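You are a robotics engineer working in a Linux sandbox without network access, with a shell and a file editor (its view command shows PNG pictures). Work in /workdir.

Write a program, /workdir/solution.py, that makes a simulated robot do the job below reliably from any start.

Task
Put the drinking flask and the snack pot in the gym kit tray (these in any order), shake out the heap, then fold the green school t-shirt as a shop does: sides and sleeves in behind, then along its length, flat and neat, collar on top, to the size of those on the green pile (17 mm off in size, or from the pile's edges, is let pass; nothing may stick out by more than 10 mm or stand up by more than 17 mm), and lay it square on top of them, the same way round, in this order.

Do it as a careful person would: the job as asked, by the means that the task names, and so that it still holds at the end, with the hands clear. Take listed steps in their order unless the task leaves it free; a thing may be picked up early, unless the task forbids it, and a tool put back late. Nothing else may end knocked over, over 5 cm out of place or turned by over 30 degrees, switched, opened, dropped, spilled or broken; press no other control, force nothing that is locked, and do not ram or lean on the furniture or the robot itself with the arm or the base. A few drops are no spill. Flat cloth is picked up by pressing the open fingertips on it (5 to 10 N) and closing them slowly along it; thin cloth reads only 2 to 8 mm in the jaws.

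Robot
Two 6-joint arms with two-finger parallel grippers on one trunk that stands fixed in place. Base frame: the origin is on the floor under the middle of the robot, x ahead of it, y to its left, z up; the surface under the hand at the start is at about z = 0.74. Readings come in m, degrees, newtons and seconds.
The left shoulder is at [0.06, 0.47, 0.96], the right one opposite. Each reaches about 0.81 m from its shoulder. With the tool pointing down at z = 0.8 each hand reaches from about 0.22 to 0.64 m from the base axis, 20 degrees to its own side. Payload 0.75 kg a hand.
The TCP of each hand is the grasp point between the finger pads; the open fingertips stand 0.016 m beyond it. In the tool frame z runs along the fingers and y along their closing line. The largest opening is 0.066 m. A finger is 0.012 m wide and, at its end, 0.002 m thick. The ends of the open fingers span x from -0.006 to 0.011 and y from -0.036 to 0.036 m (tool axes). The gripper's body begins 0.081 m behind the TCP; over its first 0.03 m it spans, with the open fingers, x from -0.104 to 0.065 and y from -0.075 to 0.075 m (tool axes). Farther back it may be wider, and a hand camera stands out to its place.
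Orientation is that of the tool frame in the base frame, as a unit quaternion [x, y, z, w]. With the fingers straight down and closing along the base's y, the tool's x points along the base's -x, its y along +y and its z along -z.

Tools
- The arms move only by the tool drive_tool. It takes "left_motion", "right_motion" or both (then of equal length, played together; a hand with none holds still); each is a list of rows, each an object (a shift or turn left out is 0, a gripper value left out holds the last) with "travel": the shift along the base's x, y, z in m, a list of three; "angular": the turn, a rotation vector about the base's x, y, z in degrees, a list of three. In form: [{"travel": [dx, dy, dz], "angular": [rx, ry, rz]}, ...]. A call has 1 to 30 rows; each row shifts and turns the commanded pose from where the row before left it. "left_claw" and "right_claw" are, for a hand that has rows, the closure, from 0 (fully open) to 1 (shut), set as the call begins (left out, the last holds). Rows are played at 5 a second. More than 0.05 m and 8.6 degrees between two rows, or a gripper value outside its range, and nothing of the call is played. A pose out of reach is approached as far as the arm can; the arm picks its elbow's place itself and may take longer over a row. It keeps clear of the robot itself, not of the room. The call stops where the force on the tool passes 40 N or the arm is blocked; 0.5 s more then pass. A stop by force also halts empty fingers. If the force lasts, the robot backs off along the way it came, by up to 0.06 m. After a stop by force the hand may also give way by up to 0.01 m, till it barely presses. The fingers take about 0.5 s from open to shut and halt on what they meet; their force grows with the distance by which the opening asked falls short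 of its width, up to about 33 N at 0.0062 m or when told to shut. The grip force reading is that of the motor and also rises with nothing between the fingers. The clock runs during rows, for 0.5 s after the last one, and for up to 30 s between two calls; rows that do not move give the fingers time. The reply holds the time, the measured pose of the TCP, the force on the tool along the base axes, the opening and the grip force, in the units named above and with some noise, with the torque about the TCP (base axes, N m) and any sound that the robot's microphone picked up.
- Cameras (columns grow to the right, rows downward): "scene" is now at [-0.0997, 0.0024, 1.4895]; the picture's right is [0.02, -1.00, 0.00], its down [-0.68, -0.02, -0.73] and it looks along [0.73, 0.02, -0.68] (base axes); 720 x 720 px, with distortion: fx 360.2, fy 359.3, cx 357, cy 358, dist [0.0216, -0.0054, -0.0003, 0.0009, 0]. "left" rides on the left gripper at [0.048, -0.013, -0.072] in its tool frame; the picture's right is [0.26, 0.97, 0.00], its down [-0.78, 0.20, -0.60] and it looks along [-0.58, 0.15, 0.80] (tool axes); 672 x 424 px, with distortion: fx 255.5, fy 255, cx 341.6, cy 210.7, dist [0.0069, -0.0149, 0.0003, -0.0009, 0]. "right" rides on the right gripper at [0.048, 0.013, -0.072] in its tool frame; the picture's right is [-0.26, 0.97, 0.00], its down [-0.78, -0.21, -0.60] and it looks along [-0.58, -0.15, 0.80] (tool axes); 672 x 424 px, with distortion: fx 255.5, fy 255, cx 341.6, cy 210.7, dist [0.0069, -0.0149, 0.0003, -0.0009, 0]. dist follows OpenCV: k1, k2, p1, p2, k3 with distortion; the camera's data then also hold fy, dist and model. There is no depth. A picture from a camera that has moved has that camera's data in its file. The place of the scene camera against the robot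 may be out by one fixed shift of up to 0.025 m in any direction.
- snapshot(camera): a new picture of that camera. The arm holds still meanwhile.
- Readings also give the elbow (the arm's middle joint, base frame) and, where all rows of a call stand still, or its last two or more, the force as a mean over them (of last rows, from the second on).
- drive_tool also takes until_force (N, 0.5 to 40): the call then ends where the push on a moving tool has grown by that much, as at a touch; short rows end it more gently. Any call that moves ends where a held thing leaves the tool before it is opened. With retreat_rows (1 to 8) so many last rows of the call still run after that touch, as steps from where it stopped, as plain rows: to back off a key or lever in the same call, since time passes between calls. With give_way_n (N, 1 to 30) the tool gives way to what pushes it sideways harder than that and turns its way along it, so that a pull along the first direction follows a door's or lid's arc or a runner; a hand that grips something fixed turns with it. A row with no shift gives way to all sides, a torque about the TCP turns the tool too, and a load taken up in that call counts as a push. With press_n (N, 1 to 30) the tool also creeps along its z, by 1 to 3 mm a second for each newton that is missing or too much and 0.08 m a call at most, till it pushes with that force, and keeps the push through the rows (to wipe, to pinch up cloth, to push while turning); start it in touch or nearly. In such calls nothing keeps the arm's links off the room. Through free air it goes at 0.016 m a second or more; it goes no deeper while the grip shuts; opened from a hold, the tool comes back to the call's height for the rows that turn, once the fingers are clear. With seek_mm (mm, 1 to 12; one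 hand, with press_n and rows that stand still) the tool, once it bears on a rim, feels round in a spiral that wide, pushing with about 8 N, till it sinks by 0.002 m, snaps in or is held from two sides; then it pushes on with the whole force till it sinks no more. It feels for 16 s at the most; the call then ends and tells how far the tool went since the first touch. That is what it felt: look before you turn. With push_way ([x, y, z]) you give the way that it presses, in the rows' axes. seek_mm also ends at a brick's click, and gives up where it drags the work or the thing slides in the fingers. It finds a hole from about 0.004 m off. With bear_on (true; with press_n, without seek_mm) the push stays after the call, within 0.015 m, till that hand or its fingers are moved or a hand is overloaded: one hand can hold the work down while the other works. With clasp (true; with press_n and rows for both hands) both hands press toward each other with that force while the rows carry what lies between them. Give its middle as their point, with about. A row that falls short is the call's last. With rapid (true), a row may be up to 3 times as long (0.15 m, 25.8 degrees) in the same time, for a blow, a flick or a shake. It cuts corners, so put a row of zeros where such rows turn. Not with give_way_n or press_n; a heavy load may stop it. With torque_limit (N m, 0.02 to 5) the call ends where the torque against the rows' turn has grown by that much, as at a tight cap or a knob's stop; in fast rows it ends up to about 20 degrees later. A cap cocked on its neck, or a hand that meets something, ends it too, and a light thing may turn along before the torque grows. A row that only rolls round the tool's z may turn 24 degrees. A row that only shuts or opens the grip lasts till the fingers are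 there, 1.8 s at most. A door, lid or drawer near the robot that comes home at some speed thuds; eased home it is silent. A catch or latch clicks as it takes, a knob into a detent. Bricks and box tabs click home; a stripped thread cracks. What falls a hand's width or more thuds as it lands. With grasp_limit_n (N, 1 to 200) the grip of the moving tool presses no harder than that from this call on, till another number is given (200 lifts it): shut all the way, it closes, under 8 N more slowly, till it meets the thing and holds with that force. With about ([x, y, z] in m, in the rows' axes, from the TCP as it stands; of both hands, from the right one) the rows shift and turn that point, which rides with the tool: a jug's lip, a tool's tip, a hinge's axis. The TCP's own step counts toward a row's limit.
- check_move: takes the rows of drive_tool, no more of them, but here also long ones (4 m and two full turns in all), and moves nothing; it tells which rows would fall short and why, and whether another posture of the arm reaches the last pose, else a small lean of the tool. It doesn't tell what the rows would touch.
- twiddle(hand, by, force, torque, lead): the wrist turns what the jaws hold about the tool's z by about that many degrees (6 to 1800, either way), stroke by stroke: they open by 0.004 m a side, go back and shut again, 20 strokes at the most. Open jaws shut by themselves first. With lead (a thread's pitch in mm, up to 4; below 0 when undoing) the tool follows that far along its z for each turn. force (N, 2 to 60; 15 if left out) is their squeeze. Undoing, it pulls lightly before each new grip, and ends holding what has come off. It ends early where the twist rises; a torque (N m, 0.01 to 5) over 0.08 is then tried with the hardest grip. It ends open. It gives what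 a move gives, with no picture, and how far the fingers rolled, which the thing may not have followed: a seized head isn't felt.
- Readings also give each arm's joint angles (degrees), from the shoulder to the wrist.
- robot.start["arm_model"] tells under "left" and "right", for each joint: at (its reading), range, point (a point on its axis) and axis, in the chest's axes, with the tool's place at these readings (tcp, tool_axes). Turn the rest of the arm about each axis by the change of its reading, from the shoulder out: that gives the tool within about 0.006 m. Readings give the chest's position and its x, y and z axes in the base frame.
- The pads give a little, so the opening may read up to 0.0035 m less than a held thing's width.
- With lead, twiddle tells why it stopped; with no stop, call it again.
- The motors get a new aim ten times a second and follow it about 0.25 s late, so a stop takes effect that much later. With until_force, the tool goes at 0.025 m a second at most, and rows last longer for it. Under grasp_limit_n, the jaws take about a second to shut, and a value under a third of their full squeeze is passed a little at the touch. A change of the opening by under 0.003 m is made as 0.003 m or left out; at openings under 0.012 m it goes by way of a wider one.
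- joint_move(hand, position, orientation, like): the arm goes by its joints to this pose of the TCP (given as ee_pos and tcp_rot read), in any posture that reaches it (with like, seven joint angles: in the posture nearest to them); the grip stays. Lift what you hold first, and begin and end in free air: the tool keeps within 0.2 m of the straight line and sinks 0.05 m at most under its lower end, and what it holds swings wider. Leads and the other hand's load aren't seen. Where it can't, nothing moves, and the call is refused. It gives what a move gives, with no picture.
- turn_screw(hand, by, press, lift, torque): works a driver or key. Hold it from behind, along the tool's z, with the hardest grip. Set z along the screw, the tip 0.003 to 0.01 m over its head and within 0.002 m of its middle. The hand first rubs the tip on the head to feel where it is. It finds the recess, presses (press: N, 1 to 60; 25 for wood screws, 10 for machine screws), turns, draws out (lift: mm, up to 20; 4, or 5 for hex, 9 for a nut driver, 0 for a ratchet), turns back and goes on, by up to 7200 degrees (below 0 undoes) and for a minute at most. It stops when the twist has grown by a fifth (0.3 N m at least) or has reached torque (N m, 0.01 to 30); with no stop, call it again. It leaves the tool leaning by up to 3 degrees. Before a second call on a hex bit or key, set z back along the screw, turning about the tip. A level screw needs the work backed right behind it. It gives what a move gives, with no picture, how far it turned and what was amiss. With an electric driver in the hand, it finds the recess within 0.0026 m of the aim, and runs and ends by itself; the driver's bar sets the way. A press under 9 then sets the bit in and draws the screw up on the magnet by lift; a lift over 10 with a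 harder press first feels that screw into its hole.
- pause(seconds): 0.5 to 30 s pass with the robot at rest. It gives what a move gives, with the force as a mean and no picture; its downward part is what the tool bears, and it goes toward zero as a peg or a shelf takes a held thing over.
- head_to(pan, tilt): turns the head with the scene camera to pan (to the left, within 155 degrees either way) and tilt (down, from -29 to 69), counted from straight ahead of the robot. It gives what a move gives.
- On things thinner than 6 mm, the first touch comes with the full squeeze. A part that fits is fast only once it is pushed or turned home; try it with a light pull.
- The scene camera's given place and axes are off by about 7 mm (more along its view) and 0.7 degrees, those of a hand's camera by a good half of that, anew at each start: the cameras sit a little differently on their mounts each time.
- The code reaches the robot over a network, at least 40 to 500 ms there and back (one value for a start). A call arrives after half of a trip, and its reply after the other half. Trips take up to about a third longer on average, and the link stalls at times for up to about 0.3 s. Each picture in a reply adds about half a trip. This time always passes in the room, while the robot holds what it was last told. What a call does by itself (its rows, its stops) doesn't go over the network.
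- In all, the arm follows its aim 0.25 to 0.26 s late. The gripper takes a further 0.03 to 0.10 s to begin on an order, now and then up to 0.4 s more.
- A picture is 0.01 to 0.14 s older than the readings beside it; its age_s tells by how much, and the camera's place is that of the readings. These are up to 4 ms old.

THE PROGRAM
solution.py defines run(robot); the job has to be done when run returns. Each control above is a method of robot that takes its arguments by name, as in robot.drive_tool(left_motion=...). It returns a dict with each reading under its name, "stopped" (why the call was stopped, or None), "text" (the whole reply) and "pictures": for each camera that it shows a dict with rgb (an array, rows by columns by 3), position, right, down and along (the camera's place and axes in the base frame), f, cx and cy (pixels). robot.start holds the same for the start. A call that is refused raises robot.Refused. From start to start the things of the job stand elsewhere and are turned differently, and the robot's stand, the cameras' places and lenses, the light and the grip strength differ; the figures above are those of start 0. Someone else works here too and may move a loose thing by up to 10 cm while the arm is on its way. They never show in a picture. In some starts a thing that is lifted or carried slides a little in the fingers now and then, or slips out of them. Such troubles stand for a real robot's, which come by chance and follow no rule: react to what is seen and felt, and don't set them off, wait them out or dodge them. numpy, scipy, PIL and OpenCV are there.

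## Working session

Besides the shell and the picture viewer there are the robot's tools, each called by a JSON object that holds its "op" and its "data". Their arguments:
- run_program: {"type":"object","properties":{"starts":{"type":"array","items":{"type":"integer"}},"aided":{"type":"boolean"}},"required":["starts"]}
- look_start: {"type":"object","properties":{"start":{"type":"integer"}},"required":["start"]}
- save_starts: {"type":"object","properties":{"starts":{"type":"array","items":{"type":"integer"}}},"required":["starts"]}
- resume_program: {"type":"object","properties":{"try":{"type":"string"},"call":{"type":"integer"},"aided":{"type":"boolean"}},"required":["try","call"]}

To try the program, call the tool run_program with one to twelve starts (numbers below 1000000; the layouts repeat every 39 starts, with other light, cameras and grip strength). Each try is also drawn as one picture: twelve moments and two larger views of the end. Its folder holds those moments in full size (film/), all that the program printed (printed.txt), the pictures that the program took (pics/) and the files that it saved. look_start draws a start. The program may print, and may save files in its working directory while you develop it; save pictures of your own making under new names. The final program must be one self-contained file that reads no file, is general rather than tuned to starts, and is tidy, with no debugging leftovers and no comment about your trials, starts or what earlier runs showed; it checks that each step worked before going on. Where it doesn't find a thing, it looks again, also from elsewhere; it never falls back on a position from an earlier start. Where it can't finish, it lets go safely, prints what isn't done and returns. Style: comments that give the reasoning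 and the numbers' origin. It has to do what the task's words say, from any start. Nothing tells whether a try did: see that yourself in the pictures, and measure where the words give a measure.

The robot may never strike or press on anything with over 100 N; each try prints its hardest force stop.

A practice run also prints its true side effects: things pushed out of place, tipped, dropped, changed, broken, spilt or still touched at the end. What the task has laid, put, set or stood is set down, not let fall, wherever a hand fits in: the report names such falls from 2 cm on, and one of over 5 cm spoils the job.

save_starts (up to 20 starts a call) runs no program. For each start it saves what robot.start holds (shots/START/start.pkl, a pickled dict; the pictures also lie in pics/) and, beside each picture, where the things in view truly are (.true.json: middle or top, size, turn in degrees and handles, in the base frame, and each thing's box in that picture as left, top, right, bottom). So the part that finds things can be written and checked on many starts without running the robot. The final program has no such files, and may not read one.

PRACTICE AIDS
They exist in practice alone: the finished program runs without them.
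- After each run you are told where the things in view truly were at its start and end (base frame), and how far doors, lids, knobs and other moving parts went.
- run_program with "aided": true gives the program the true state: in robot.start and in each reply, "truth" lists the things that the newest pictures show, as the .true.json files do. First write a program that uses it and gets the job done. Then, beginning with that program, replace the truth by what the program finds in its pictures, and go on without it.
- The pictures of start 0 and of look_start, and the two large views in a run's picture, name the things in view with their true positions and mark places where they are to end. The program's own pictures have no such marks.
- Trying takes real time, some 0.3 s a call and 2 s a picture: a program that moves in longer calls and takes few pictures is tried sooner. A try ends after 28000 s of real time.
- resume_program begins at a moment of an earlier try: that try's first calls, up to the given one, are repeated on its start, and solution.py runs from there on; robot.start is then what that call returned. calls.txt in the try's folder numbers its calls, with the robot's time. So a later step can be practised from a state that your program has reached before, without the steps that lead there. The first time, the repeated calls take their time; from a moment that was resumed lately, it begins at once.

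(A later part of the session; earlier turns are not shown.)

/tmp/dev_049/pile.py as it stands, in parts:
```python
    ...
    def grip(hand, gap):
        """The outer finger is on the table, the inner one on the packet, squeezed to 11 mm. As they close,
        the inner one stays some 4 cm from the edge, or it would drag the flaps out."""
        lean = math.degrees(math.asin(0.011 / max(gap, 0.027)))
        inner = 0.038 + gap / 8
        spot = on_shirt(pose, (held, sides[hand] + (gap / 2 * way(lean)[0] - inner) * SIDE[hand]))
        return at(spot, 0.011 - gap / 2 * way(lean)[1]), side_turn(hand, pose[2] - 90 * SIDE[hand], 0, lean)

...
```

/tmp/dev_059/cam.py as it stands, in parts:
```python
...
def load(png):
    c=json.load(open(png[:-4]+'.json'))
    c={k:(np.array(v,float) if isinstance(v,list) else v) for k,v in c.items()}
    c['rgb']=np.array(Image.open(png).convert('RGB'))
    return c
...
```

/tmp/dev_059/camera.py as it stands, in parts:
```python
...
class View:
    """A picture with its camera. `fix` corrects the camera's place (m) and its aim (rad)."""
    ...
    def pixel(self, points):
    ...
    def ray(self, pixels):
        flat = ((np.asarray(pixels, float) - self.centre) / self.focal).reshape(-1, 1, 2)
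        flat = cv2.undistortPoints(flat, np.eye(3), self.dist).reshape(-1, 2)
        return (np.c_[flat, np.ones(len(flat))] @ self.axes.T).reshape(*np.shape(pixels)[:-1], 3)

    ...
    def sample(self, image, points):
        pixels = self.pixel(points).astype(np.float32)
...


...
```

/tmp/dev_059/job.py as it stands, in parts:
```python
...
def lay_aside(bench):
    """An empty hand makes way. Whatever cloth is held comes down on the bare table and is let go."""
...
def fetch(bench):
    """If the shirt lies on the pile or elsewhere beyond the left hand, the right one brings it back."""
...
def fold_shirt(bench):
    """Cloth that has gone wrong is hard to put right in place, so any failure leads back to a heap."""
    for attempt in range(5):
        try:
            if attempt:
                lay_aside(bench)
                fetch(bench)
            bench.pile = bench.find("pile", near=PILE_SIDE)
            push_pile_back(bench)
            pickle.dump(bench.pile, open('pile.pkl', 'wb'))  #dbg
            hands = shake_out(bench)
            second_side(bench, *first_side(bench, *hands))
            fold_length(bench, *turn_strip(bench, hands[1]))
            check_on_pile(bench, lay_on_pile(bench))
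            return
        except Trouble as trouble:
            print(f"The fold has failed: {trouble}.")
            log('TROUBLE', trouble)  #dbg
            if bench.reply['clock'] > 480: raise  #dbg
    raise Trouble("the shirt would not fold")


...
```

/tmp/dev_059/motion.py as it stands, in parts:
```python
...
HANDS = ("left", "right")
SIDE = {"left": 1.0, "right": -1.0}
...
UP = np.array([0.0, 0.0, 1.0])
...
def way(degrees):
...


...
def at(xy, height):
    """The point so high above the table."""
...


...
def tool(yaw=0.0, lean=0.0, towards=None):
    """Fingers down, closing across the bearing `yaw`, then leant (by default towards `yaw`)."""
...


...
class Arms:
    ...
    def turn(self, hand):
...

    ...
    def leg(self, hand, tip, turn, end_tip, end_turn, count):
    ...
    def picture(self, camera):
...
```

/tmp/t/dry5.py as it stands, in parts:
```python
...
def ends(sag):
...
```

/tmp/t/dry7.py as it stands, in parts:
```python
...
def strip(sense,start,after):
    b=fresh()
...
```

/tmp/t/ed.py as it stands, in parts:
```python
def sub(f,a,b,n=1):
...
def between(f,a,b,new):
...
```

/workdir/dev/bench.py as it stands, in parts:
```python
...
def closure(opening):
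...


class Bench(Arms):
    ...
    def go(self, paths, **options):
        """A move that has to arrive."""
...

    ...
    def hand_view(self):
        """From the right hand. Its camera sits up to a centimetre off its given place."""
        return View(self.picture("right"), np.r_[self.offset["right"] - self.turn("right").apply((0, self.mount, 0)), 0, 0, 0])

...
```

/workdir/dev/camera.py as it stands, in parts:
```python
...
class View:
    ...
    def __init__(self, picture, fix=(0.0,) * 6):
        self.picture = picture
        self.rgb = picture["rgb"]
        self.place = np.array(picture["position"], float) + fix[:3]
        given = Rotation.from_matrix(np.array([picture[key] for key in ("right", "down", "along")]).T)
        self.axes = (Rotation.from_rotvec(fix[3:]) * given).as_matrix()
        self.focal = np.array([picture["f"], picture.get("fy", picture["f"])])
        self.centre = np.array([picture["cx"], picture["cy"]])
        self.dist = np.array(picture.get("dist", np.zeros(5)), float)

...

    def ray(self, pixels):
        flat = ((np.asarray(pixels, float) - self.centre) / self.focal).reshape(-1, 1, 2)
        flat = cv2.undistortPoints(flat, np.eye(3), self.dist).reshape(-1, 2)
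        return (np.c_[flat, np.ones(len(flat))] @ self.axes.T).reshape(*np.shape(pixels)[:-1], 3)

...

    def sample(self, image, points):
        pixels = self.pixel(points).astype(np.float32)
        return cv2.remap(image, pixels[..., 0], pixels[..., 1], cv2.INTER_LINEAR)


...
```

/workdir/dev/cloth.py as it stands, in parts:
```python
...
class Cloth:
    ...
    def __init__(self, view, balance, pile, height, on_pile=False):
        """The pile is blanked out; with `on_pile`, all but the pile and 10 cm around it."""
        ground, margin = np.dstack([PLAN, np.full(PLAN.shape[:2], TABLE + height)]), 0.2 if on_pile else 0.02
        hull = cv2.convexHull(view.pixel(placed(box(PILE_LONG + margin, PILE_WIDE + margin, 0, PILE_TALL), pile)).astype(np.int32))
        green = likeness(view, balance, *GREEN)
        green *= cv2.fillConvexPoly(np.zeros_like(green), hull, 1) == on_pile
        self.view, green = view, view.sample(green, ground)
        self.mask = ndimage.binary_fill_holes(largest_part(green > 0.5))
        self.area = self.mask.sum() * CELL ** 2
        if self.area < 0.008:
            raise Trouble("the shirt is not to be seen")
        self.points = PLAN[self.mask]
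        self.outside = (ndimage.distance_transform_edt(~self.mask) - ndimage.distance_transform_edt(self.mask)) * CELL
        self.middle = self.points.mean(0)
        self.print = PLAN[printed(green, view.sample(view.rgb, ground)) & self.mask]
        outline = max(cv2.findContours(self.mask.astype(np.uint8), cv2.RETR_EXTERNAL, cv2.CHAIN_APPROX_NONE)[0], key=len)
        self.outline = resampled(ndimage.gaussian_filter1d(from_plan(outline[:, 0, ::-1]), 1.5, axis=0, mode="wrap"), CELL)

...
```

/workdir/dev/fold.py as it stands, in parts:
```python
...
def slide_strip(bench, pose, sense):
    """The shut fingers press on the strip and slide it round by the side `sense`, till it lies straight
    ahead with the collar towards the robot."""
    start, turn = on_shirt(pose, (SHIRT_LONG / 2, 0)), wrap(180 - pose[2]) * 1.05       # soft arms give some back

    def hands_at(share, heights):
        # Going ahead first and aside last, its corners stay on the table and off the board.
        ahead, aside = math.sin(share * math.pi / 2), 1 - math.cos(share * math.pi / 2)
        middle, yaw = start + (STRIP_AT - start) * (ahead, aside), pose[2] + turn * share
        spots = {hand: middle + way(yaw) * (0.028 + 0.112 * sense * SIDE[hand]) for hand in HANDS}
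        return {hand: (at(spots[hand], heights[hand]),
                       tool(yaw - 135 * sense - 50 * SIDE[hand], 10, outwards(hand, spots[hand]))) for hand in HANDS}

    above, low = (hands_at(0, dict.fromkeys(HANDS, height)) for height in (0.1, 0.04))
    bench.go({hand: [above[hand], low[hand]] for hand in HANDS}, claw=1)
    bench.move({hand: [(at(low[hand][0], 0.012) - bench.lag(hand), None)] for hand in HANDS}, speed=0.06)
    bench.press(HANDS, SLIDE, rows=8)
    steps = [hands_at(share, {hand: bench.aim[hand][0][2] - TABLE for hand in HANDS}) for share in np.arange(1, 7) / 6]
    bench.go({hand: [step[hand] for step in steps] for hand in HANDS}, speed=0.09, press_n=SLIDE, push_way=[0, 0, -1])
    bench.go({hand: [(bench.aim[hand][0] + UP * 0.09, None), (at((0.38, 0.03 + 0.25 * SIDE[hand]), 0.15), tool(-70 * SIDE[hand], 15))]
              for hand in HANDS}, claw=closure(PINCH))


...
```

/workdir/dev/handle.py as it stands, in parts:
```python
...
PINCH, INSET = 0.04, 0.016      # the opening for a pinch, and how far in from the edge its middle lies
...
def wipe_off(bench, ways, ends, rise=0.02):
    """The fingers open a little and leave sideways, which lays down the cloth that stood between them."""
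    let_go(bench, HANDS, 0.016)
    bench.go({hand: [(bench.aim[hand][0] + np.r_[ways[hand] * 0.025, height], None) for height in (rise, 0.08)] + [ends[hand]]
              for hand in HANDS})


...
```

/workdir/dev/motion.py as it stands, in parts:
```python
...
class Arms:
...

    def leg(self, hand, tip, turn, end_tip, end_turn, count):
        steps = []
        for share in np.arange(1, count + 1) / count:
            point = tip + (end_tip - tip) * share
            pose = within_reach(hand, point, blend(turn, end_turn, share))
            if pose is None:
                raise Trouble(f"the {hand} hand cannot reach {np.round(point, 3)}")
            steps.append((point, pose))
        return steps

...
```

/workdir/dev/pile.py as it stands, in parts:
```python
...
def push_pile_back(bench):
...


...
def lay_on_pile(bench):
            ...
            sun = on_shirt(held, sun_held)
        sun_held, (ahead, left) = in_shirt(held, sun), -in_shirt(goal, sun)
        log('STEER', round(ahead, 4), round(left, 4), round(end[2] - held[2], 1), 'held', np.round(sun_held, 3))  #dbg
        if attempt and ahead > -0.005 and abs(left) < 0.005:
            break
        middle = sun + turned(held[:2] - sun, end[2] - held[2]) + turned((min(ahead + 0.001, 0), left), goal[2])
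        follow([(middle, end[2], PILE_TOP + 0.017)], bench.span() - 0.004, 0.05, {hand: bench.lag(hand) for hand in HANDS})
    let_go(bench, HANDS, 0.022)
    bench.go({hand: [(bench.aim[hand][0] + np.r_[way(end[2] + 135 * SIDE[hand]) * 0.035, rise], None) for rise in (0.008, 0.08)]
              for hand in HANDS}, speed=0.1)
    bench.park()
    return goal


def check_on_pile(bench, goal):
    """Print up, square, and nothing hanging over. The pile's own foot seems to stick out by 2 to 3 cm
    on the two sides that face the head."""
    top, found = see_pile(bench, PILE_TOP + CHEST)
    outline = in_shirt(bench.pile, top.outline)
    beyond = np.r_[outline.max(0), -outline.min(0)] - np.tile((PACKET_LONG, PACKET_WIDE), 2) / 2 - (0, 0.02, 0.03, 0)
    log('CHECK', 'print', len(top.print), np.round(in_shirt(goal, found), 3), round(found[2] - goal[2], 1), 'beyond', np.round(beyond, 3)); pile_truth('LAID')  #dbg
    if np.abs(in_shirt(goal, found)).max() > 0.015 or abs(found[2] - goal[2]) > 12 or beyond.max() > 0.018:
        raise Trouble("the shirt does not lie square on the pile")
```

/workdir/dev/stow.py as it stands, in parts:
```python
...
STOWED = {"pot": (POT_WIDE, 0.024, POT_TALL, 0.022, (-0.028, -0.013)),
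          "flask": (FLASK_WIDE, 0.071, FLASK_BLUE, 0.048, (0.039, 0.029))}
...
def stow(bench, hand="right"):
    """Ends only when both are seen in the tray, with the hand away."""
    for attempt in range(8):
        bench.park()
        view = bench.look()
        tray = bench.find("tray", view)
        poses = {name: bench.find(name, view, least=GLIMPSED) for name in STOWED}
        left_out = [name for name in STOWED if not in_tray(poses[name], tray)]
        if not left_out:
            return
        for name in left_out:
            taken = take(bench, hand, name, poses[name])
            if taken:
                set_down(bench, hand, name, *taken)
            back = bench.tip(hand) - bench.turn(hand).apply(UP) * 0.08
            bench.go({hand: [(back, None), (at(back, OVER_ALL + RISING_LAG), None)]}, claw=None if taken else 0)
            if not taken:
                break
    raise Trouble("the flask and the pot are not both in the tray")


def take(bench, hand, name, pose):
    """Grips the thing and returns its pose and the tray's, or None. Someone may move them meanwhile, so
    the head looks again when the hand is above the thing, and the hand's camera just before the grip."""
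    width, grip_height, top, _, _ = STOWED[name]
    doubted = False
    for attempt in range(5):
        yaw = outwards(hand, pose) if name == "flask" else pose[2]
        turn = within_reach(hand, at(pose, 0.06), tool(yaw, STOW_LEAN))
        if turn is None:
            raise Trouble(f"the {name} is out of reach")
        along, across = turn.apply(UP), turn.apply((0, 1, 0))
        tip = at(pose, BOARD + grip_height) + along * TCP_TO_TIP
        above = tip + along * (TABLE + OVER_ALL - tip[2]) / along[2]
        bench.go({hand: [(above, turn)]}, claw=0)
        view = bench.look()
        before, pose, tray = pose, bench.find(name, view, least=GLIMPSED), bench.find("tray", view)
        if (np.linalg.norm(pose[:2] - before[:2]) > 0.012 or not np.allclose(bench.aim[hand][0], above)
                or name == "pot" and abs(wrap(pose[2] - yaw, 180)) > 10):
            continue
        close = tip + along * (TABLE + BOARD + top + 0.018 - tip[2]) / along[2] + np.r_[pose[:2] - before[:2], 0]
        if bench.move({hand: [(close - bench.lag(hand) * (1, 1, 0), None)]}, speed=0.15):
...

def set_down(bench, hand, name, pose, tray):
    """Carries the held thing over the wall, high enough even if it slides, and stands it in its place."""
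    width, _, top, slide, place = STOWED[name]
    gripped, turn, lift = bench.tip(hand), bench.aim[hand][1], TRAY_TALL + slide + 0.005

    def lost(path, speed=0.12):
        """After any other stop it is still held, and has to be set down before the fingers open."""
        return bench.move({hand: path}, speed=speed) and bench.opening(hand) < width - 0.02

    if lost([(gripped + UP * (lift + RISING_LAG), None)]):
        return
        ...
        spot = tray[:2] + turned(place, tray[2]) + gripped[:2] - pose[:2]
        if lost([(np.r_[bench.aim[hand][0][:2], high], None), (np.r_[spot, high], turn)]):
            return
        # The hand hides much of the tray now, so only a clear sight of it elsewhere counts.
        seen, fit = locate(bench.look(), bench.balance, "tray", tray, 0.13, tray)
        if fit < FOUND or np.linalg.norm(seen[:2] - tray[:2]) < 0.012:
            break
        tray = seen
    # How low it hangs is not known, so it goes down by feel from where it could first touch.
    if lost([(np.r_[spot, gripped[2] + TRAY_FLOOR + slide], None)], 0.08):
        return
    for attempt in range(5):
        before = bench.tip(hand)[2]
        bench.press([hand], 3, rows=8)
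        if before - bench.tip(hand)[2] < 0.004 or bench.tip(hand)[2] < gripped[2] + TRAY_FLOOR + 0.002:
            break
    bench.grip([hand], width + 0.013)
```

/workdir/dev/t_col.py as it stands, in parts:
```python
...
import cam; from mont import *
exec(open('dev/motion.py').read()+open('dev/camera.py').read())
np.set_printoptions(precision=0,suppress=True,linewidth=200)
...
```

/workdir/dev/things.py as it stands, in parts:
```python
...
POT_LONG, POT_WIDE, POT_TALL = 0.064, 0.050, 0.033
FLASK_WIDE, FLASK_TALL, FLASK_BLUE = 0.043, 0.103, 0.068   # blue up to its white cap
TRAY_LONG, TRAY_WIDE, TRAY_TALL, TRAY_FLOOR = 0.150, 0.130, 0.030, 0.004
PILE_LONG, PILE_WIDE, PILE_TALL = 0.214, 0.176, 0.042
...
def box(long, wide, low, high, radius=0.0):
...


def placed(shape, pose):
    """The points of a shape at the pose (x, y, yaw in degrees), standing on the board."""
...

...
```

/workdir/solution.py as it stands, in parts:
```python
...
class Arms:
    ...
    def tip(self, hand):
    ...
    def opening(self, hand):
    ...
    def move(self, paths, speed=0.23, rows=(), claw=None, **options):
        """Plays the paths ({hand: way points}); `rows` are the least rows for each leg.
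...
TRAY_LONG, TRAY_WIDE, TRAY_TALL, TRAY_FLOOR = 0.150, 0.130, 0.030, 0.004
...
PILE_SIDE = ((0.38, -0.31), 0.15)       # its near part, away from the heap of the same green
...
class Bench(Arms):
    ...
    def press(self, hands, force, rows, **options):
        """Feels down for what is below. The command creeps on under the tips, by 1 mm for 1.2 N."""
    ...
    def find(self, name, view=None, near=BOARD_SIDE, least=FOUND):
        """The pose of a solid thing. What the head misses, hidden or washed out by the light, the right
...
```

```bash
cd /workdir/runs; grep -v "^  pic\|  sun" 057_start64/log.txt | cut -c1-230 | sed -n '22,44p'; python3 - <<'E'
import pickle,glob
for r in ('060_start64','057_start64'):
    P=pickle.load(open(f'/workdir/runs/{r}/pics.pkl','rb'))
    for p in P:
        if p['truth']: print(r[:3],p['file'],p['reply']['clock'],[(t['centre'],t['yaw']) for t in p['truth'] if t['name']=='folded green t-shirt'])
E
ls 059_start100; tail -5 059_start100/calls.txt | cut -c1-200
```

```text
[ 183|262.9] press        L [0.493 0.104 0.743] e=[-8  5  1] l=12 F=[-16  12   9] w=61.0 R [ 0.476 -0.044  0.744] e=[-2 -2 -6] l=13 F=[-12 -11  11] w=60.3
[ 202|265.0] grip         L [0.493 0.097 0.744] e=[-9 -2  6] l=13 F=[-8  4  6] w=4.5 R [ 0.477 -0.038  0.747] e=[-1  3  7] l=14 F=[-6 -5  9] w=5.3
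END below [ 0.367 -0.211  1.216] goal [ 0.37  -0.219  1.216] end [ 0.302 -0.217  1.028] span 0.135 skew 1.3
[ 296|273.4] lay_on_pile  L [ 0.316 -0.146  0.797] e=[ -9   4 -15] l=28 F=[ 11 -23  -4] w=3.8 R [ 0.324 -0.292  0.813] e=[-4  2  1] l=22 F=[ 8  6 -4] w=4.8
STEER -0.0276 0.0022 -2.0 held [ 0.077 -0.006]
[ 322|275.5] lay_on_pile  L [ 0.294 -0.143  0.803] e=[ -8   4 -17] l=28 F=[ 10 -21  -4] w=3.8 R [ 0.296 -0.287  0.807] e=[-3  0  3] l=22 F=[ 8  4 -2] w=4.8
STEER -0.0031 -0.0002 0.3 held [ 0.078 -0.005]
[ 343|277.3] grip         L [ 0.294 -0.143  0.803] e=[ -8   5 -15] l=28 F=[  7 -14  -4] w=21.8 R [ 0.296 -0.288  0.806] e=[-3 -1  3] l=22 F=[ 4  1 -2] w=21.8
[ 358|279.2] lay_on_pile  L [ 0.27  -0.117  0.877] e=[ -6   6 -22] l=27 F=[ 1  0 -7] w=21.8 R [ 0.268 -0.314  0.881] e=[-7 -1 -2] l=22 F=[-1  0 -6] w=21.8
[ 365|283.4] lay_on_pile  L [0.373 0.101 0.865] e=[-7  1 -5] l=34 F=[ 8 -6 -4] w=65.9 R [ 0.327 -0.517  0.96 ] e=[-3  3  0] l=1 F=[-7  1 -4] w=65.9
[ 374|287.2] park         L [0.321 0.4   0.96 ] e=[-9  0  0] l=1 F=[ 0  0 -6] w=65.9 R [ 0.326 -0.421  0.961] e=[-4 -1  1] l=0 F=[-6 -1 -3] w=65.9
CHECK print 1545 [0.003 0.002] -0.1 beyond [-0.019 -0.013 -0.009 -0.002]
LAID shirt [0.373, -0.215, 0.799] [[0.269, -0.139, 0.806], [0.274, -0.301, 0.804], [0.488, -0.308, 0.794], [0.464, -0.116, 0.801]] 0.819
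LAID pile [([0.383, -0.219, 0.777], -88.0), ([0.393, -0.227, 0.756], -89.0)]
[ 378|289.1] park         L [0.321 0.401 0.962] e=[-9  1  2] l=1 F=[ 0 -1 -4] w=65.9 R [ 0.327 -0.421  0.961] e=[-3 -1  1] l=0 F=[-5 -1 -1] w=65.9
[ 384|292.3] press_on     R [ 0.377 -0.212  0.838] e=[-1  0  5] l=1 F=[2 2 4] w=50.0
[ 388|293.7] press_on     R [ 0.378 -0.212  0.811] e=[-1  0  5] l=1 F=[2 1 4] w=50.0
[ 403|295.5] press        R [ 0.377 -0.212  0.8  ] e=[-1  0 -6] l=1 F=[1 2 5] w=50.0
[ 424|297.4] grip         R [ 0.377 -0.213  0.798] e=[-1 -2  2] l=1 F=[3 0 3] w=4.8
[ 484|304.2] fetch        R [0.417 0.077 0.793] e=[-3 -3 -7] l=23 F=[-11 -15   2] w=4.6
[ 495|305.6] park         L [0.323 0.401 0.964] e=[-7  1  4] l=1 F=[ 1  0 -2] w=65.9
[ 506|307.0] lay_aside    R [0.416 0.075 0.788] e=[-2 -3 -7] l=22 F=[-5 -8  3] w=4.6
[ 517|308.4] grip         R [0.415 0.075 0.785] e=[-2 -3 -9] l=22 F=[-5 -8  2] w=29.5
060 162_scene.png 228.1 [([0.381, -0.315, 0.777], -88.0), ([0.391, -0.31, 0.756], -90.0)]
060 164_scene.png 231.2 [([0.391, -0.31, 0.756], -90.0), ([0.381, -0.315, 0.777], -88.0)]
060 168_scene.png 237.7 [([0.381, -0.315, 0.777], -88.0), ([0.391, -0.31, 0.756], -90.0)]
060 169_scene.png 237.7 [([0.381, -0.315, 0.777], -88.0), ([0.391, -0.31, 0.756], -90.0)]
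060 170_scene.png 237.7 [([0.381, -0.315, 0.777], -88.0), ([0.391, -0.31, 0.756], -90.0)]
060 176_scene.png 253.8 [([0.385, -0.216, 0.777], -91.0), ([0.393, -0.222, 0.755], -93.0)]
060 177_scene.png 253.8 [([0.385, -0.216, 0.777], -91.0), ([0.393, -0.222, 0.755], -93.0)]
060 178_scene.png 253.8 [([0.385, -0.216, 0.777], -91.0), ([0.393, -0.222, 0.755], -93.0)]
060 186_scene.png 273.8 [([0.369, -0.222, 0.777], -93.0), ([0.393, -0.223, 0.756], -93.0)]
060 188_scene.png 276.1 [([0.369, -0.222, 0.777], -93.0), ([0.393, -0.223, 0.756], -93.0)]
060 192_scene.png 285.0 [([0.369, -0.222, 0.777], -93.0), ([0.393, -0.223, 0.756], -93.0)]
060 193_scene.png 285.0 [([0.369, -0.222, 0.777], -93.0), ([0.393, -0.223, 0.756], -93.0)]
060 199_scene.png 301.6 [([0.368, -0.32, 0.777], -94.0), ([0.391, -0.323, 0.756], -94.0)]
060 200_scene.png 301.6 [([0.368, -0.32, 0.777], -94.0), ([0.391, -0.323, 0.756], -94.0)]
060 205_scene.png 316.8 [([0.367, -0.217, 0.777], -87.0), ([0.393, -0.212, 0.753], -88.0)]
060 206_scene.png 316.8 [([0.367, -0.217, 0.777], -87.0), ([0.393, -0.212, 0.753], -88.0)]
060 211_scene.png 333.7 [([0.364, -0.315, 0.777], -97.0), ([0.387, -0.322, 0.756], -97.0)]
057 162_scene.png 228.1 [([0.381, -0.315, 0.777], -88.0), ([0.391, -0.31, 0.756], -90.0)]
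057 164_scene.png 231.4 [([0.391, -0.31, 0.756], -90.0), ([0.381, -0.315, 0.777], -88.0)]
057 168_scene.png 237.9 [([0.381, -0.315, 0.777], -88.0), ([0.391, -0.31, 0.756], -90.0)]
057 169_scene.png 237.9 [([0.381, -0.315, 0.777], -88.0), ([0.391, -0.31, 0.756], -90.0)]
057 170_scene.png 237.9 [([0.381, -0.315, 0.777], -88.0), ([0.391, -0.31, 0.756], -90.0)]
057 176_scene.png 253.5 [([0.384, -0.218, 0.778], -88.0), ([0.393, -0.226, 0.755], -89.0)]
057 177_scene.png 253.5 [([0.384, -0.218, 0.778], -88.0), ([0.393, -0.226, 0.755], -89.0)]
057 178_scene.png 253.5 [([0.384, -0.218, 0.778], -88.0), ([0.393, -0.226, 0.755], -89.0)]
057 186_scene.png 273.4 [([0.383, -0.219, 0.777], -88.0), ([0.393, -0.227, 0.756], -89.0)]
057 188_scene.png 275.5 [([0.383, -0.219, 0.777], -88.0), ([0.393, -0.227, 0.756], -89.0)]
057 192_left.png 283.4 [([0.383, -0.219, 0.777], -88.0), ([0.393, -0.227, 0.756], -89.0)]
057 194_scene.png 287.2 [([0.383, -0.219, 0.777], -88.0), ([0.393, -0.227, 0.756], -89.0)]
057 196_scene.png 289.1 [([0.383, -0.219, 0.777], -88.0), ([0.393, -0.227, 0.756], -89.0)]
057 207_scene.png 312.1 [([0.383, -0.219, 0.777], -88.0), ([0.393, -0.227, 0.756], -89.0)]
057 208_scene.png 312.1 [([0.383, -0.219, 0.777], -88.0), ([0.393, -0.227, 0.756], -89.0)]
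057 209_scene.png 312.1 [([0.383, -0.219, 0.777], -88.0), ([0.393, -0.227, 0.756], -89.0)]
057 214_scene.png 328.9 [([0.382, -0.315, 0.777], -98.0), ([0.388, -0.328, 0.756], -98.0)]
057 215_scene.png 328.9 [([0.382, -0.315, 0.777], -98.0), ([0.388, -0.328, 0.756], -98.0)]
057 216_scene.png 328.9 [([0.382, -0.315, 0.777], -98.0), ([0.388, -0.328, 0.756], -98.0)]
cal.pkl
calls.txt
film
film.png
log.txt
pics
pics.pkl
pile.pkl
printed.txt
solution.py
states.pkl
156 315.6 s snapshot
157 318.4 s drive_tool
158 318.8 s snapshot
159 321.2 s drive_tool
160 321.6 s snapshot
```

```bash
cd /workdir/dev; python3 - <<'E'
exec(open('/tmp/t/ed.py').read())
sub('stow.py','''            if taken:
                set_down(bench, hand, name, *taken)
''','''            if taken:
                lowest = bench.tip(hand)[2] + TRAY_FLOOR
                try:
                    carry_to_tray(bench, hand, name, *taken)
                finally:        # wherever it has got to, it is not let fall
                    set_down(bench, hand, name, lowest)
''')
sub('stow.py','''def set_down(bench, hand, name, pose, tray):
    """Carries the held thing over the wall, high enough even if it slides, and stands it in its place."""
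    width, _, top, slide, place = STOWED[name]''','''def still_held(bench, hand, name):
    return bench.opening(hand) > STOWED[name][0] - 0.02


def carry_to_tray(bench, hand, name, pose, tray):
    """Over the wall, high enough even if it slides, and down to where it could first touch its place."""
    slide, place = STOWED[name][3:]''')
sub('stow.py','''        """After any other stop it is still held, and has to be set down before the fingers open."""
        return bench.move({hand: path}, speed=speed) and bench.opening(hand) < width - 0.02
''','''        return bench.move({hand: path}, speed=speed) and not still_held(bench, hand, name)
''')
between('stow.py','''    # How low it hangs''',None,'''    bench.move({hand: [(np.r_[spot, gripped[2] + TRAY_FLOOR + slide], None)]}, speed=0.08)


def set_down(bench, hand, name, lowest):
    """How low it hangs is not known, so it goes down by feel, at most till the fingertips are `lowest`."""
    if not still_held(bench, hand, name):
        return
    for attempt in range(5):
        before = bench.tip(hand)[2]
        bench.press([hand], 3, rows=8)
        if before - bench.tip(hand)[2] < 0.004 or bench.tip(hand)[2] < lowest + 0.002:
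            break
    bench.grip([hand], STOWED[name][0] + 0.013)
''')
sub('job.py','''    for attempt in range(5):
        try:
            if attempt:
                lay_aside(bench)
                fetch(bench)
            bench.pile = bench.find("pile", near=PILE_SIDE)
            push_pile_back(bench)
''','''    bench.pile = bench.find("pile", near=PILE_SIDE)
    for attempt in range(4):
        try:
            if attempt:
                lay_aside(bench)
                fetch(bench)
                bench.pile = bench.find("pile", near=PILE_SIDE)
                push_pile_back(bench)
''')
sub('pile.py','''    on the two sides that face the head."""''','''    on the two sides that face the head, and letters that roll over the crease seem askew by up to 15 degrees."""''')
sub('pile.py','abs(found[2] - goal[2]) > 12','abs(found[2] - goal[2]) > 16')
E
cat > clean.py <<'E'
import re
parts='motion camera things bench stow cloth handle unfold fold pile job'.split()
out=[]
for p in parts:
    s=''.join(l for l in open(f'/workdir/dev/{p}.py') if '#dbg' not in l)
    out.append(s.strip('\n')+'\n')
head=open('/workdir/dev/header.txt').read()
open('/workdir/solution.py','w').write(head+'\n\n'.join(out))
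E
cat > header.txt <<'E'
"""Stows the flask and the snack pot, then shakes out the t-shirt, folds it and lays it on the pile.

1. The head camera is calibrated on the robot's own fingertips.
2. The right hand stands the pot and the flask in the tray.
3. The heap is drawn out, shaken and laid down till the hands hold the shirt along one side.
4. Both sides go in behind with their sleeves, and the shoulders go over onto the hem.
5. Both hands cannot reach the pile, so it is slid some 9 cm nearer, gets the shirt, and is slid back.

Each step is checked in a picture or by the jaws' opening. Lengths are in metres and angles in degrees;
the sizes of things were measured in the head camera's pictures.
"""
E
python3 clean.py; cd /workdir; python3 -m py_compile solution.py && rm -rf __pycache__; wc solution.py; grep -n "log(\|pickle\|truth\|open(" solution.py; awk 'length>125' solution.py | wc -l; awk 'length>125 {print FNR": "length}' solution.py | tr '\n' ' '
python3 - <<'E'
import ast,builtins
src=open('/workdir/solution.py').read(); T=ast.parse(src)
top=set()
for n in T.body:
    if isinstance(n,(ast.FunctionDef,ast.ClassDef)): top.add(n.name)
    elif isinstance(n,ast.Assign):
        for t in n.targets: top|={x.id for x in ast.walk(t) if isinstance(x,ast.Name)}
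    elif isinstance(n,(ast.Import,ast.ImportFrom)): top|={a.asname or a.name for a in n.names}
loads={x.id for x in ast.walk(T) if isinstance(x,ast.Name) and isinstance(x.ctx,ast.Load)}
print('unused top',top-loads)
attrs={x.attr for x in ast.walk(T) if isinstance(x,ast.Attribute) and isinstance(x.ctx,ast.Load)}
for c in T.body:
    if isinstance(c,ast.ClassDef):
        for m in c.body:
            if isinstance(m,ast.FunctionDef) and m.name not in attrs and not m.name.startswith('__'): print('unused method',m.name)
print('unused attrs',{x.attr for x in ast.walk(T) if isinstance(x,ast.Attribute) and isinstance(x.ctx,ast.Store)}-attrs)
def funcs(b):
    for n in b:
        if isinstance(n,ast.FunctionDef): yield n
        elif isinstance(n,ast.ClassDef): yield from funcs(n.body)
for f in funcs(T.body):
    st={x.id for x in ast.walk(f) if isinstance(x,ast.Name) and isinstance(x.ctx,ast.Store)}|{a.arg for a in ast.walk(f) if isinstance(a,ast.arg)}|{x.name for x in ast.walk(f) if isinstance(x,(ast.FunctionDef,ast.ExceptHandler)) and x is not f and x.name}
    ld={x.id for x in ast.walk(f) if isinstance(x,ast.Name) and isinstance(x.ctx,ast.Load)}
    u=st-ld-{'_','attempt'}; und=ld-st-top-set(dir(builtins))
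    if u or und: print(f.name,'unused',u,'undefined',und)
E
cat /tmp/t/dry7.py | head -40
```

```text
 1598 10949 85120 solution.py
125:        self.offset = {hand: np.zeros(3) for hand in HANDS}     # from the readings to the truth
5
540: 127 756: 131 1029: 126 1325: 134 1512: 128 unused top {'FLASK_TALL'}
unused method on_plane
unused attrs set()
leg unused {'self'} undefined set()
exec(open('/tmp/t/dry2.py').read().split("def endgame")[0])
def synth2(poly):
    c=synth(poly); c.view=None; c.print=np.zeros((1400,2)); return c
def strip(sense,start,after):
    b=fresh()
    seq=[rect(start,0.425,0.182),rect(after,0.42,0.182)]+[rect((0.67,0.03,180),0.42,0.182)]*(abs(after[1]-0.03)>0.03)
    def see(bench,h=0):
        return synth2(seq.pop(0) if seq else rect((after[0]-0.05,after[1],after[2]),0.33,0.182))
    S_.see_shirt=see; c0=b.reply['clock']
    fold_length(b,*turn_strip(b,'left' if sense>0 else 'right')); b.park()
    return 't=%.0f'%(b.reply['clock']-c0)
def endgame(pile,packet=(0.44,0.035,0),dyaw=0,short=0.008):
    b=fresh(pile); state={'p':np.array(pile,float)}
    S_.see_shirt=lambda bench,h=0: synth2(rect(packet,0.229,0.195))
    pp=S_._pp if hasattr(S_,'_pp') else S_.push_pile; S_._pp=pp
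    def push(bench,aside): pp(bench,aside); state['p']=state['p']+(-0.005,aside-np.sign(aside)*short,dyaw)
    S_.push_pile=push
    b.find=lambda *a,**k: state['p'].copy()
    S_.see_pile=lambda bench,h:(None,np.r_[on_shirt(state['p'],(-0.011,0)),state['p'][2]])
    S_.see_sun=lambda v,bal,near,h: near if h<0.04 else on_shirt(grips_pose(b),(0.07,0.005))
    c0=b.reply['clock']
    lay_on_pile(b); d=b.pile[1]; push_pile_back(b)
    return 'met %.3f left %.3f  t=%.0f'%(d,b.pile[1]-pile[1],b.reply['clock']-c0)
if __name__=='__main__':
    for sense,start in ((1,(0.35,-0.125,85)),(-1,(0.412,0.289,-97.5))):
        for after in ((0.675,0.035,180),(0.655,0.02,186),(0.69,0.058,174),(0.69,0.058,187),(0.66,0.002,173),(0.69,0.09,190),(0.6,-0.06,165)):
            attempt((sense,after),lambda:strip(sense,start,after))
    for x,y,yaw,dy in [(0.38,-0.31,0,0),(0.392,-0.332,6,8),(0.392,-0.332,-5,-8),(0.367,-0.295,6,8),(0.367,-0.332,-5,-8),(0.367,-0.295,-5,0),(0.40,-0.40,0,0),(0.45,-0.3,0,0),(0.34,-0.25,10,0)]:
        attempt((x,y,yaw,dy),lambda:endgame((x,y,yaw),dyaw=dy)); attempt((x,y,yaw,dy,'short'),lambda:endgame((x,y,yaw),dyaw=dy,short=0.025))
    for pk in [(0.42,0.06,-9),(0.42,0.01,9),(0.47,0.06,9),(0.47,0.01,-9)]:
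        attempt(pk,lambda:endgame((0.38,-0.31,0),pk))
```

```bash
cd /workdir/dev; grep -n "\.ray(\|on_plane\|\.picture\b" motion.py camera.py things.py bench.py stow.py cloth.py handle.py unfold.py fold.py pile.py job.py | grep -v "picture(" ; for n in 540 756 1029 1325 1512; do sed -n ${n}p ../solution.py; done; python3 - <<'E'
exec(open('/tmp/t/ed.py').read())
between('camera.py','    def ray(self','    def sample(self','')
sub('camera.py','        self.picture = picture\n','')
sub('things.py','FLASK_WIDE, FLASK_TALL, FLASK_BLUE = 0.043, 0.103, 0.068   # blue up to its white cap','FLASK_WIDE, FLASK_BLUE = 0.043, 0.068                   # blue up to its white cap; 0.103 tall in all')
sub('motion.py','    def leg(self, hand,','    @staticmethod\n    def leg(hand,')
sub('bench.py','''        return View(self.picture("right"), np.r_[self.offset["right"] - self.turn("right").apply((0, self.mount, 0)), 0, 0, 0])''','''        shift = self.offset["right"] - self.turn("right").apply((0, self.mount, 0))
        return View(self.picture("right"), np.r_[shift, 0, 0, 0])''')
sub('cloth.py','''        hull = cv2.convexHull(view.pixel(placed(box(PILE_LONG + margin, PILE_WIDE + margin, 0, PILE_TALL), pile)).astype(np.int32))
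''','''        around_pile = placed(box(PILE_LONG + margin, PILE_WIDE + margin, 0, PILE_TALL), pile)
        hull = cv2.convexHull(view.pixel(around_pile).astype(np.int32))
''')
sub('handle.py','''    bench.go({hand: [(bench.aim[hand][0] + np.r_[ways[hand] * 0.025, height], None) for height in (rise, 0.08)] + [ends[hand]]
              for hand in HANDS})''','''    bench.go({hand: [(bench.aim[hand][0] + np.r_[ways[hand] * 0.025, height], None) for height in (rise, 0.08)]
              + [ends[hand]] for hand in HANDS})''')
sub('fold.py','''    bench.go({hand: [(bench.aim[hand][0] + UP * 0.09, None), (at((0.38, 0.03 + 0.25 * SIDE[hand]), 0.15), tool(-70 * SIDE[hand], 15))]
              for hand in HANDS}, claw=closure(PINCH))''','''    bench.go({hand: [(bench.aim[hand][0] + UP * 0.09, None),
                     (at((0.38, 0.03 + 0.25 * SIDE[hand]), 0.15), tool(-70 * SIDE[hand], 15))]
              for hand in HANDS}, claw=closure(PINCH))''')
sub('pile.py','''    bench.go({hand: [(bench.aim[hand][0] + np.r_[way(end[2] + 135 * SIDE[hand]) * 0.035, rise], None) for rise in (0.008, 0.08)]
              for hand in HANDS}, speed=0.1)''','''    bench.go({hand: [(bench.aim[hand][0] + np.r_[way(end[2] + 135 * SIDE[hand]) * 0.035, rise], None)
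                     for rise in (0.008, 0.08)] for hand in HANDS}, speed=0.1)''')
E
./b.sh m1; cd /tmp/t; python3 dry7.py | grep '^ok\|^TRB\|^ERR' | cut -c1-3 | sort | uniq -c; cd /workdir/dev; python3 clean.py; cd /workdir; python3 -m py_compile solution.py && rm -rf __pycache__; grep -n "\.ray(\|on_plane\|view.picture\|#dbg\|log(" solution.py; sed -n '/^def stow/,/^# Seeing/p' solution.py | grep -v '^$' | sed -n '1,24p;60,110p'
```

```text
camera.py:10:        self.picture = picture
camera.py:34:    def on_plane(self, pixels, height):
camera.py:36:        rays = self.ray(pixels)
        return View(self.picture("right"), np.r_[self.offset["right"] - self.turn("right").apply((0, self.mount, 0)), 0, 0, 0])
        hull = cv2.convexHull(view.pixel(placed(box(PILE_LONG + margin, PILE_WIDE + margin, 0, PILE_TALL), pile)).astype(np.int32))
    bench.go({hand: [(bench.aim[hand][0] + np.r_[ways[hand] * 0.025, height], None) for height in (rise, 0.08)] + [ends[hand]]
    bench.go({hand: [(bench.aim[hand][0] + UP * 0.09, None), (at((0.38, 0.03 + 0.25 * SIDE[hand]), 0.15), tool(-70 * SIDE[hand], 15))]
    bench.go({hand: [(bench.aim[hand][0] + np.r_[way(end[2] + 135 * SIDE[hand]) * 0.035, rise], None) for rise in (0.008, 0.08)]
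      8 TRB
     28 ok 
def stow(bench, hand="right"):
    """Ends only when both are seen in the tray, with the hand away."""
    for attempt in range(8):
        bench.park()
        view = bench.look()
        tray = bench.find("tray", view)
        poses = {name: bench.find(name, view, least=GLIMPSED) for name in STOWED}
        left_out = [name for name in STOWED if not in_tray(poses[name], tray)]
        if not left_out:
            return
        for name in left_out:
            taken = take(bench, hand, name, poses[name])
            if taken:
                lowest = bench.tip(hand)[2] + TRAY_FLOOR
                try:
                    carry_to_tray(bench, hand, name, *taken)
                finally:        # wherever it has got to, it is not let fall
                    set_down(bench, hand, name, lowest)
            back = bench.tip(hand) - bench.turn(hand).apply(UP) * 0.08
            bench.go({hand: [(back, None), (at(back, OVER_ALL + RISING_LAG), None)]}, claw=None if taken else 0)
            if not taken:
                break
    raise Trouble("the flask and the pot are not both in the tray")
def take(bench, hand, name, pose):
    stop = bench.move({hand: [(bench.aim[hand][0] + aside, None), (tip - bench.lag(hand) * (1, 1, 0), None)]}, speed=0.08)
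    off = bench.tip(hand) - tip
    if stop or off[2] > 0.012 or abs(off @ across) > 0.008:       # a finger has landed on it
        return None
    bench.grip([hand], 0, rows=6)
    return (pose, tray) if abs(bench.opening(hand) - width) < 0.007 else None
def still_held(bench, hand, name):
    return bench.opening(hand) > STOWED[name][0] - 0.02
def carry_to_tray(bench, hand, name, pose, tray):
    """Over the wall, high enough even if it slides, and down to where it could first touch its place."""
    slide, place = STOWED[name][3:]
    gripped, turn, lift = bench.tip(hand), bench.aim[hand][1], TRAY_TALL + slide + 0.005
    def lost(path, speed=0.12):
        return bench.move({hand: path}, speed=speed) and not still_held(bench, hand, name)
    if lost([(gripped + UP * (lift + RISING_LAG), None)]):
        return
    high = gripped[2] + lift - bench.lag(hand)[2]
    for attempt in range(3):
        if name == "pot":
            turn = Rotation.from_euler("z", tray[2] - yaw_of(turn), degrees=True) * turn
        spot = tray[:2] + turned(place, tray[2]) + gripped[:2] - pose[:2]
        if lost([(np.r_[bench.aim[hand][0][:2], high], None), (np.r_[spot, high], turn)]):
            return
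        # The hand hides much of the tray now, so only a clear sight of it elsewhere counts.
        seen, fit = locate(bench.look(), bench.balance, "tray", tray, 0.13, tray)
        if fit < FOUND or np.linalg.norm(seen[:2] - tray[:2]) < 0.012:
            break
        tray = seen
    bench.move({hand: [(np.r_[spot, gripped[2] + TRAY_FLOOR + slide], None)]}, speed=0.08)
def set_down(bench, hand, name, lowest):
    """How low it hangs is not known, so it goes down by feel, at most till the fingertips are `lowest`."""
    if not still_held(bench, hand, name):
        return
    for attempt in range(5):
        before = bench.tip(hand)[2]
        bench.press([hand], 3, rows=8)
        if before - bench.tip(hand)[2] < 0.004 or bench.tip(hand)[2] < lowest + 0.002:
            break
    bench.grip([hand], STOWED[name][0] + 0.013)
# ----------------------------------------------------------------------------------------------
# Seeing the shirt
```

```bash
cd /workdir/dev; python3 - <<'E'
exec(open('/tmp/t/ed.py').read())
sub('stow.py','''    def lost(path, speed=0.12):
        return bench.move({hand: path}, speed=speed) and''','''    def lost(path):
        return bench.move({hand: path}, speed=0.12) and''')
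E
python3 clean.py; cd /workdir; python3 -m py_compile solution.py && rm -rf __pycache__; cp solution.py /tmp/clean_061.py; rm -rf /tmp/dev_061; cp -r dev /tmp/dev_061; tail -50 solution.py
```

```text
        if loose_ends(cloth):
            return
        spot = from_plan(np.unravel_index(np.argmin(cloth.outside), cloth.mask.shape))      # deepest in the cloth
    except Trouble:
        spot, floor = bench.pile[:2], PILE_TOP + 0.015
    press_on(bench, {"right": (spot, pinch_turn("right", spot, outwards("right", spot)))}, 0.05, floor, 5)
    if shut(bench, ["right"], rows=6):
        carry(bench, {"right": [aloft("right", xy, height) for xy, height in
                                ((spot, 0.15), (spot, 0.56), ((0.38, 0.08), 0.56), ((0.42, 0.08), 0.06))]})
    lay_aside(bench)


def fold_shirt(bench):
    """Cloth that has gone wrong is hard to put right in place, so any failure leads back to a heap."""
    bench.pile = bench.find("pile", near=PILE_SIDE)
    for attempt in range(4):
        try:
            if attempt:
                lay_aside(bench)
                fetch(bench)
                bench.pile = bench.find("pile", near=PILE_SIDE)
                push_pile_back(bench)
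            hands = shake_out(bench)
            second_side(bench, *first_side(bench, *hands))
            fold_length(bench, *turn_strip(bench, hands[1]))
            check_on_pile(bench, lay_on_pile(bench))
            return
        except Trouble as trouble:
            print(f"The fold has failed: {trouble}.")
    raise Trouble("the shirt would not fold")


def run(robot):
    bench = Bench(robot)
    steps = [("calibrate the head camera", Bench.calibrate),
             ("put the flask and the snack pot in the tray", stow),
             ("shake out the shirt, fold it and lay it on the pile", fold_shirt),
             ("push the pile back to its place", push_pile_back)]
    for number, (_, step) in enumerate(steps):
        try:
            step(bench)
        except Trouble as trouble:
            print(f"Stopped, as {trouble}. Not done: " + "; ".join(task for task, _ in steps[number:]) + ".")
            try:
                lay_aside(bench)
                push_pile_back(bench)
            except Trouble as further:
                print(f"The table is not left in order, as {further}.")
            return
    print("Done.")
```

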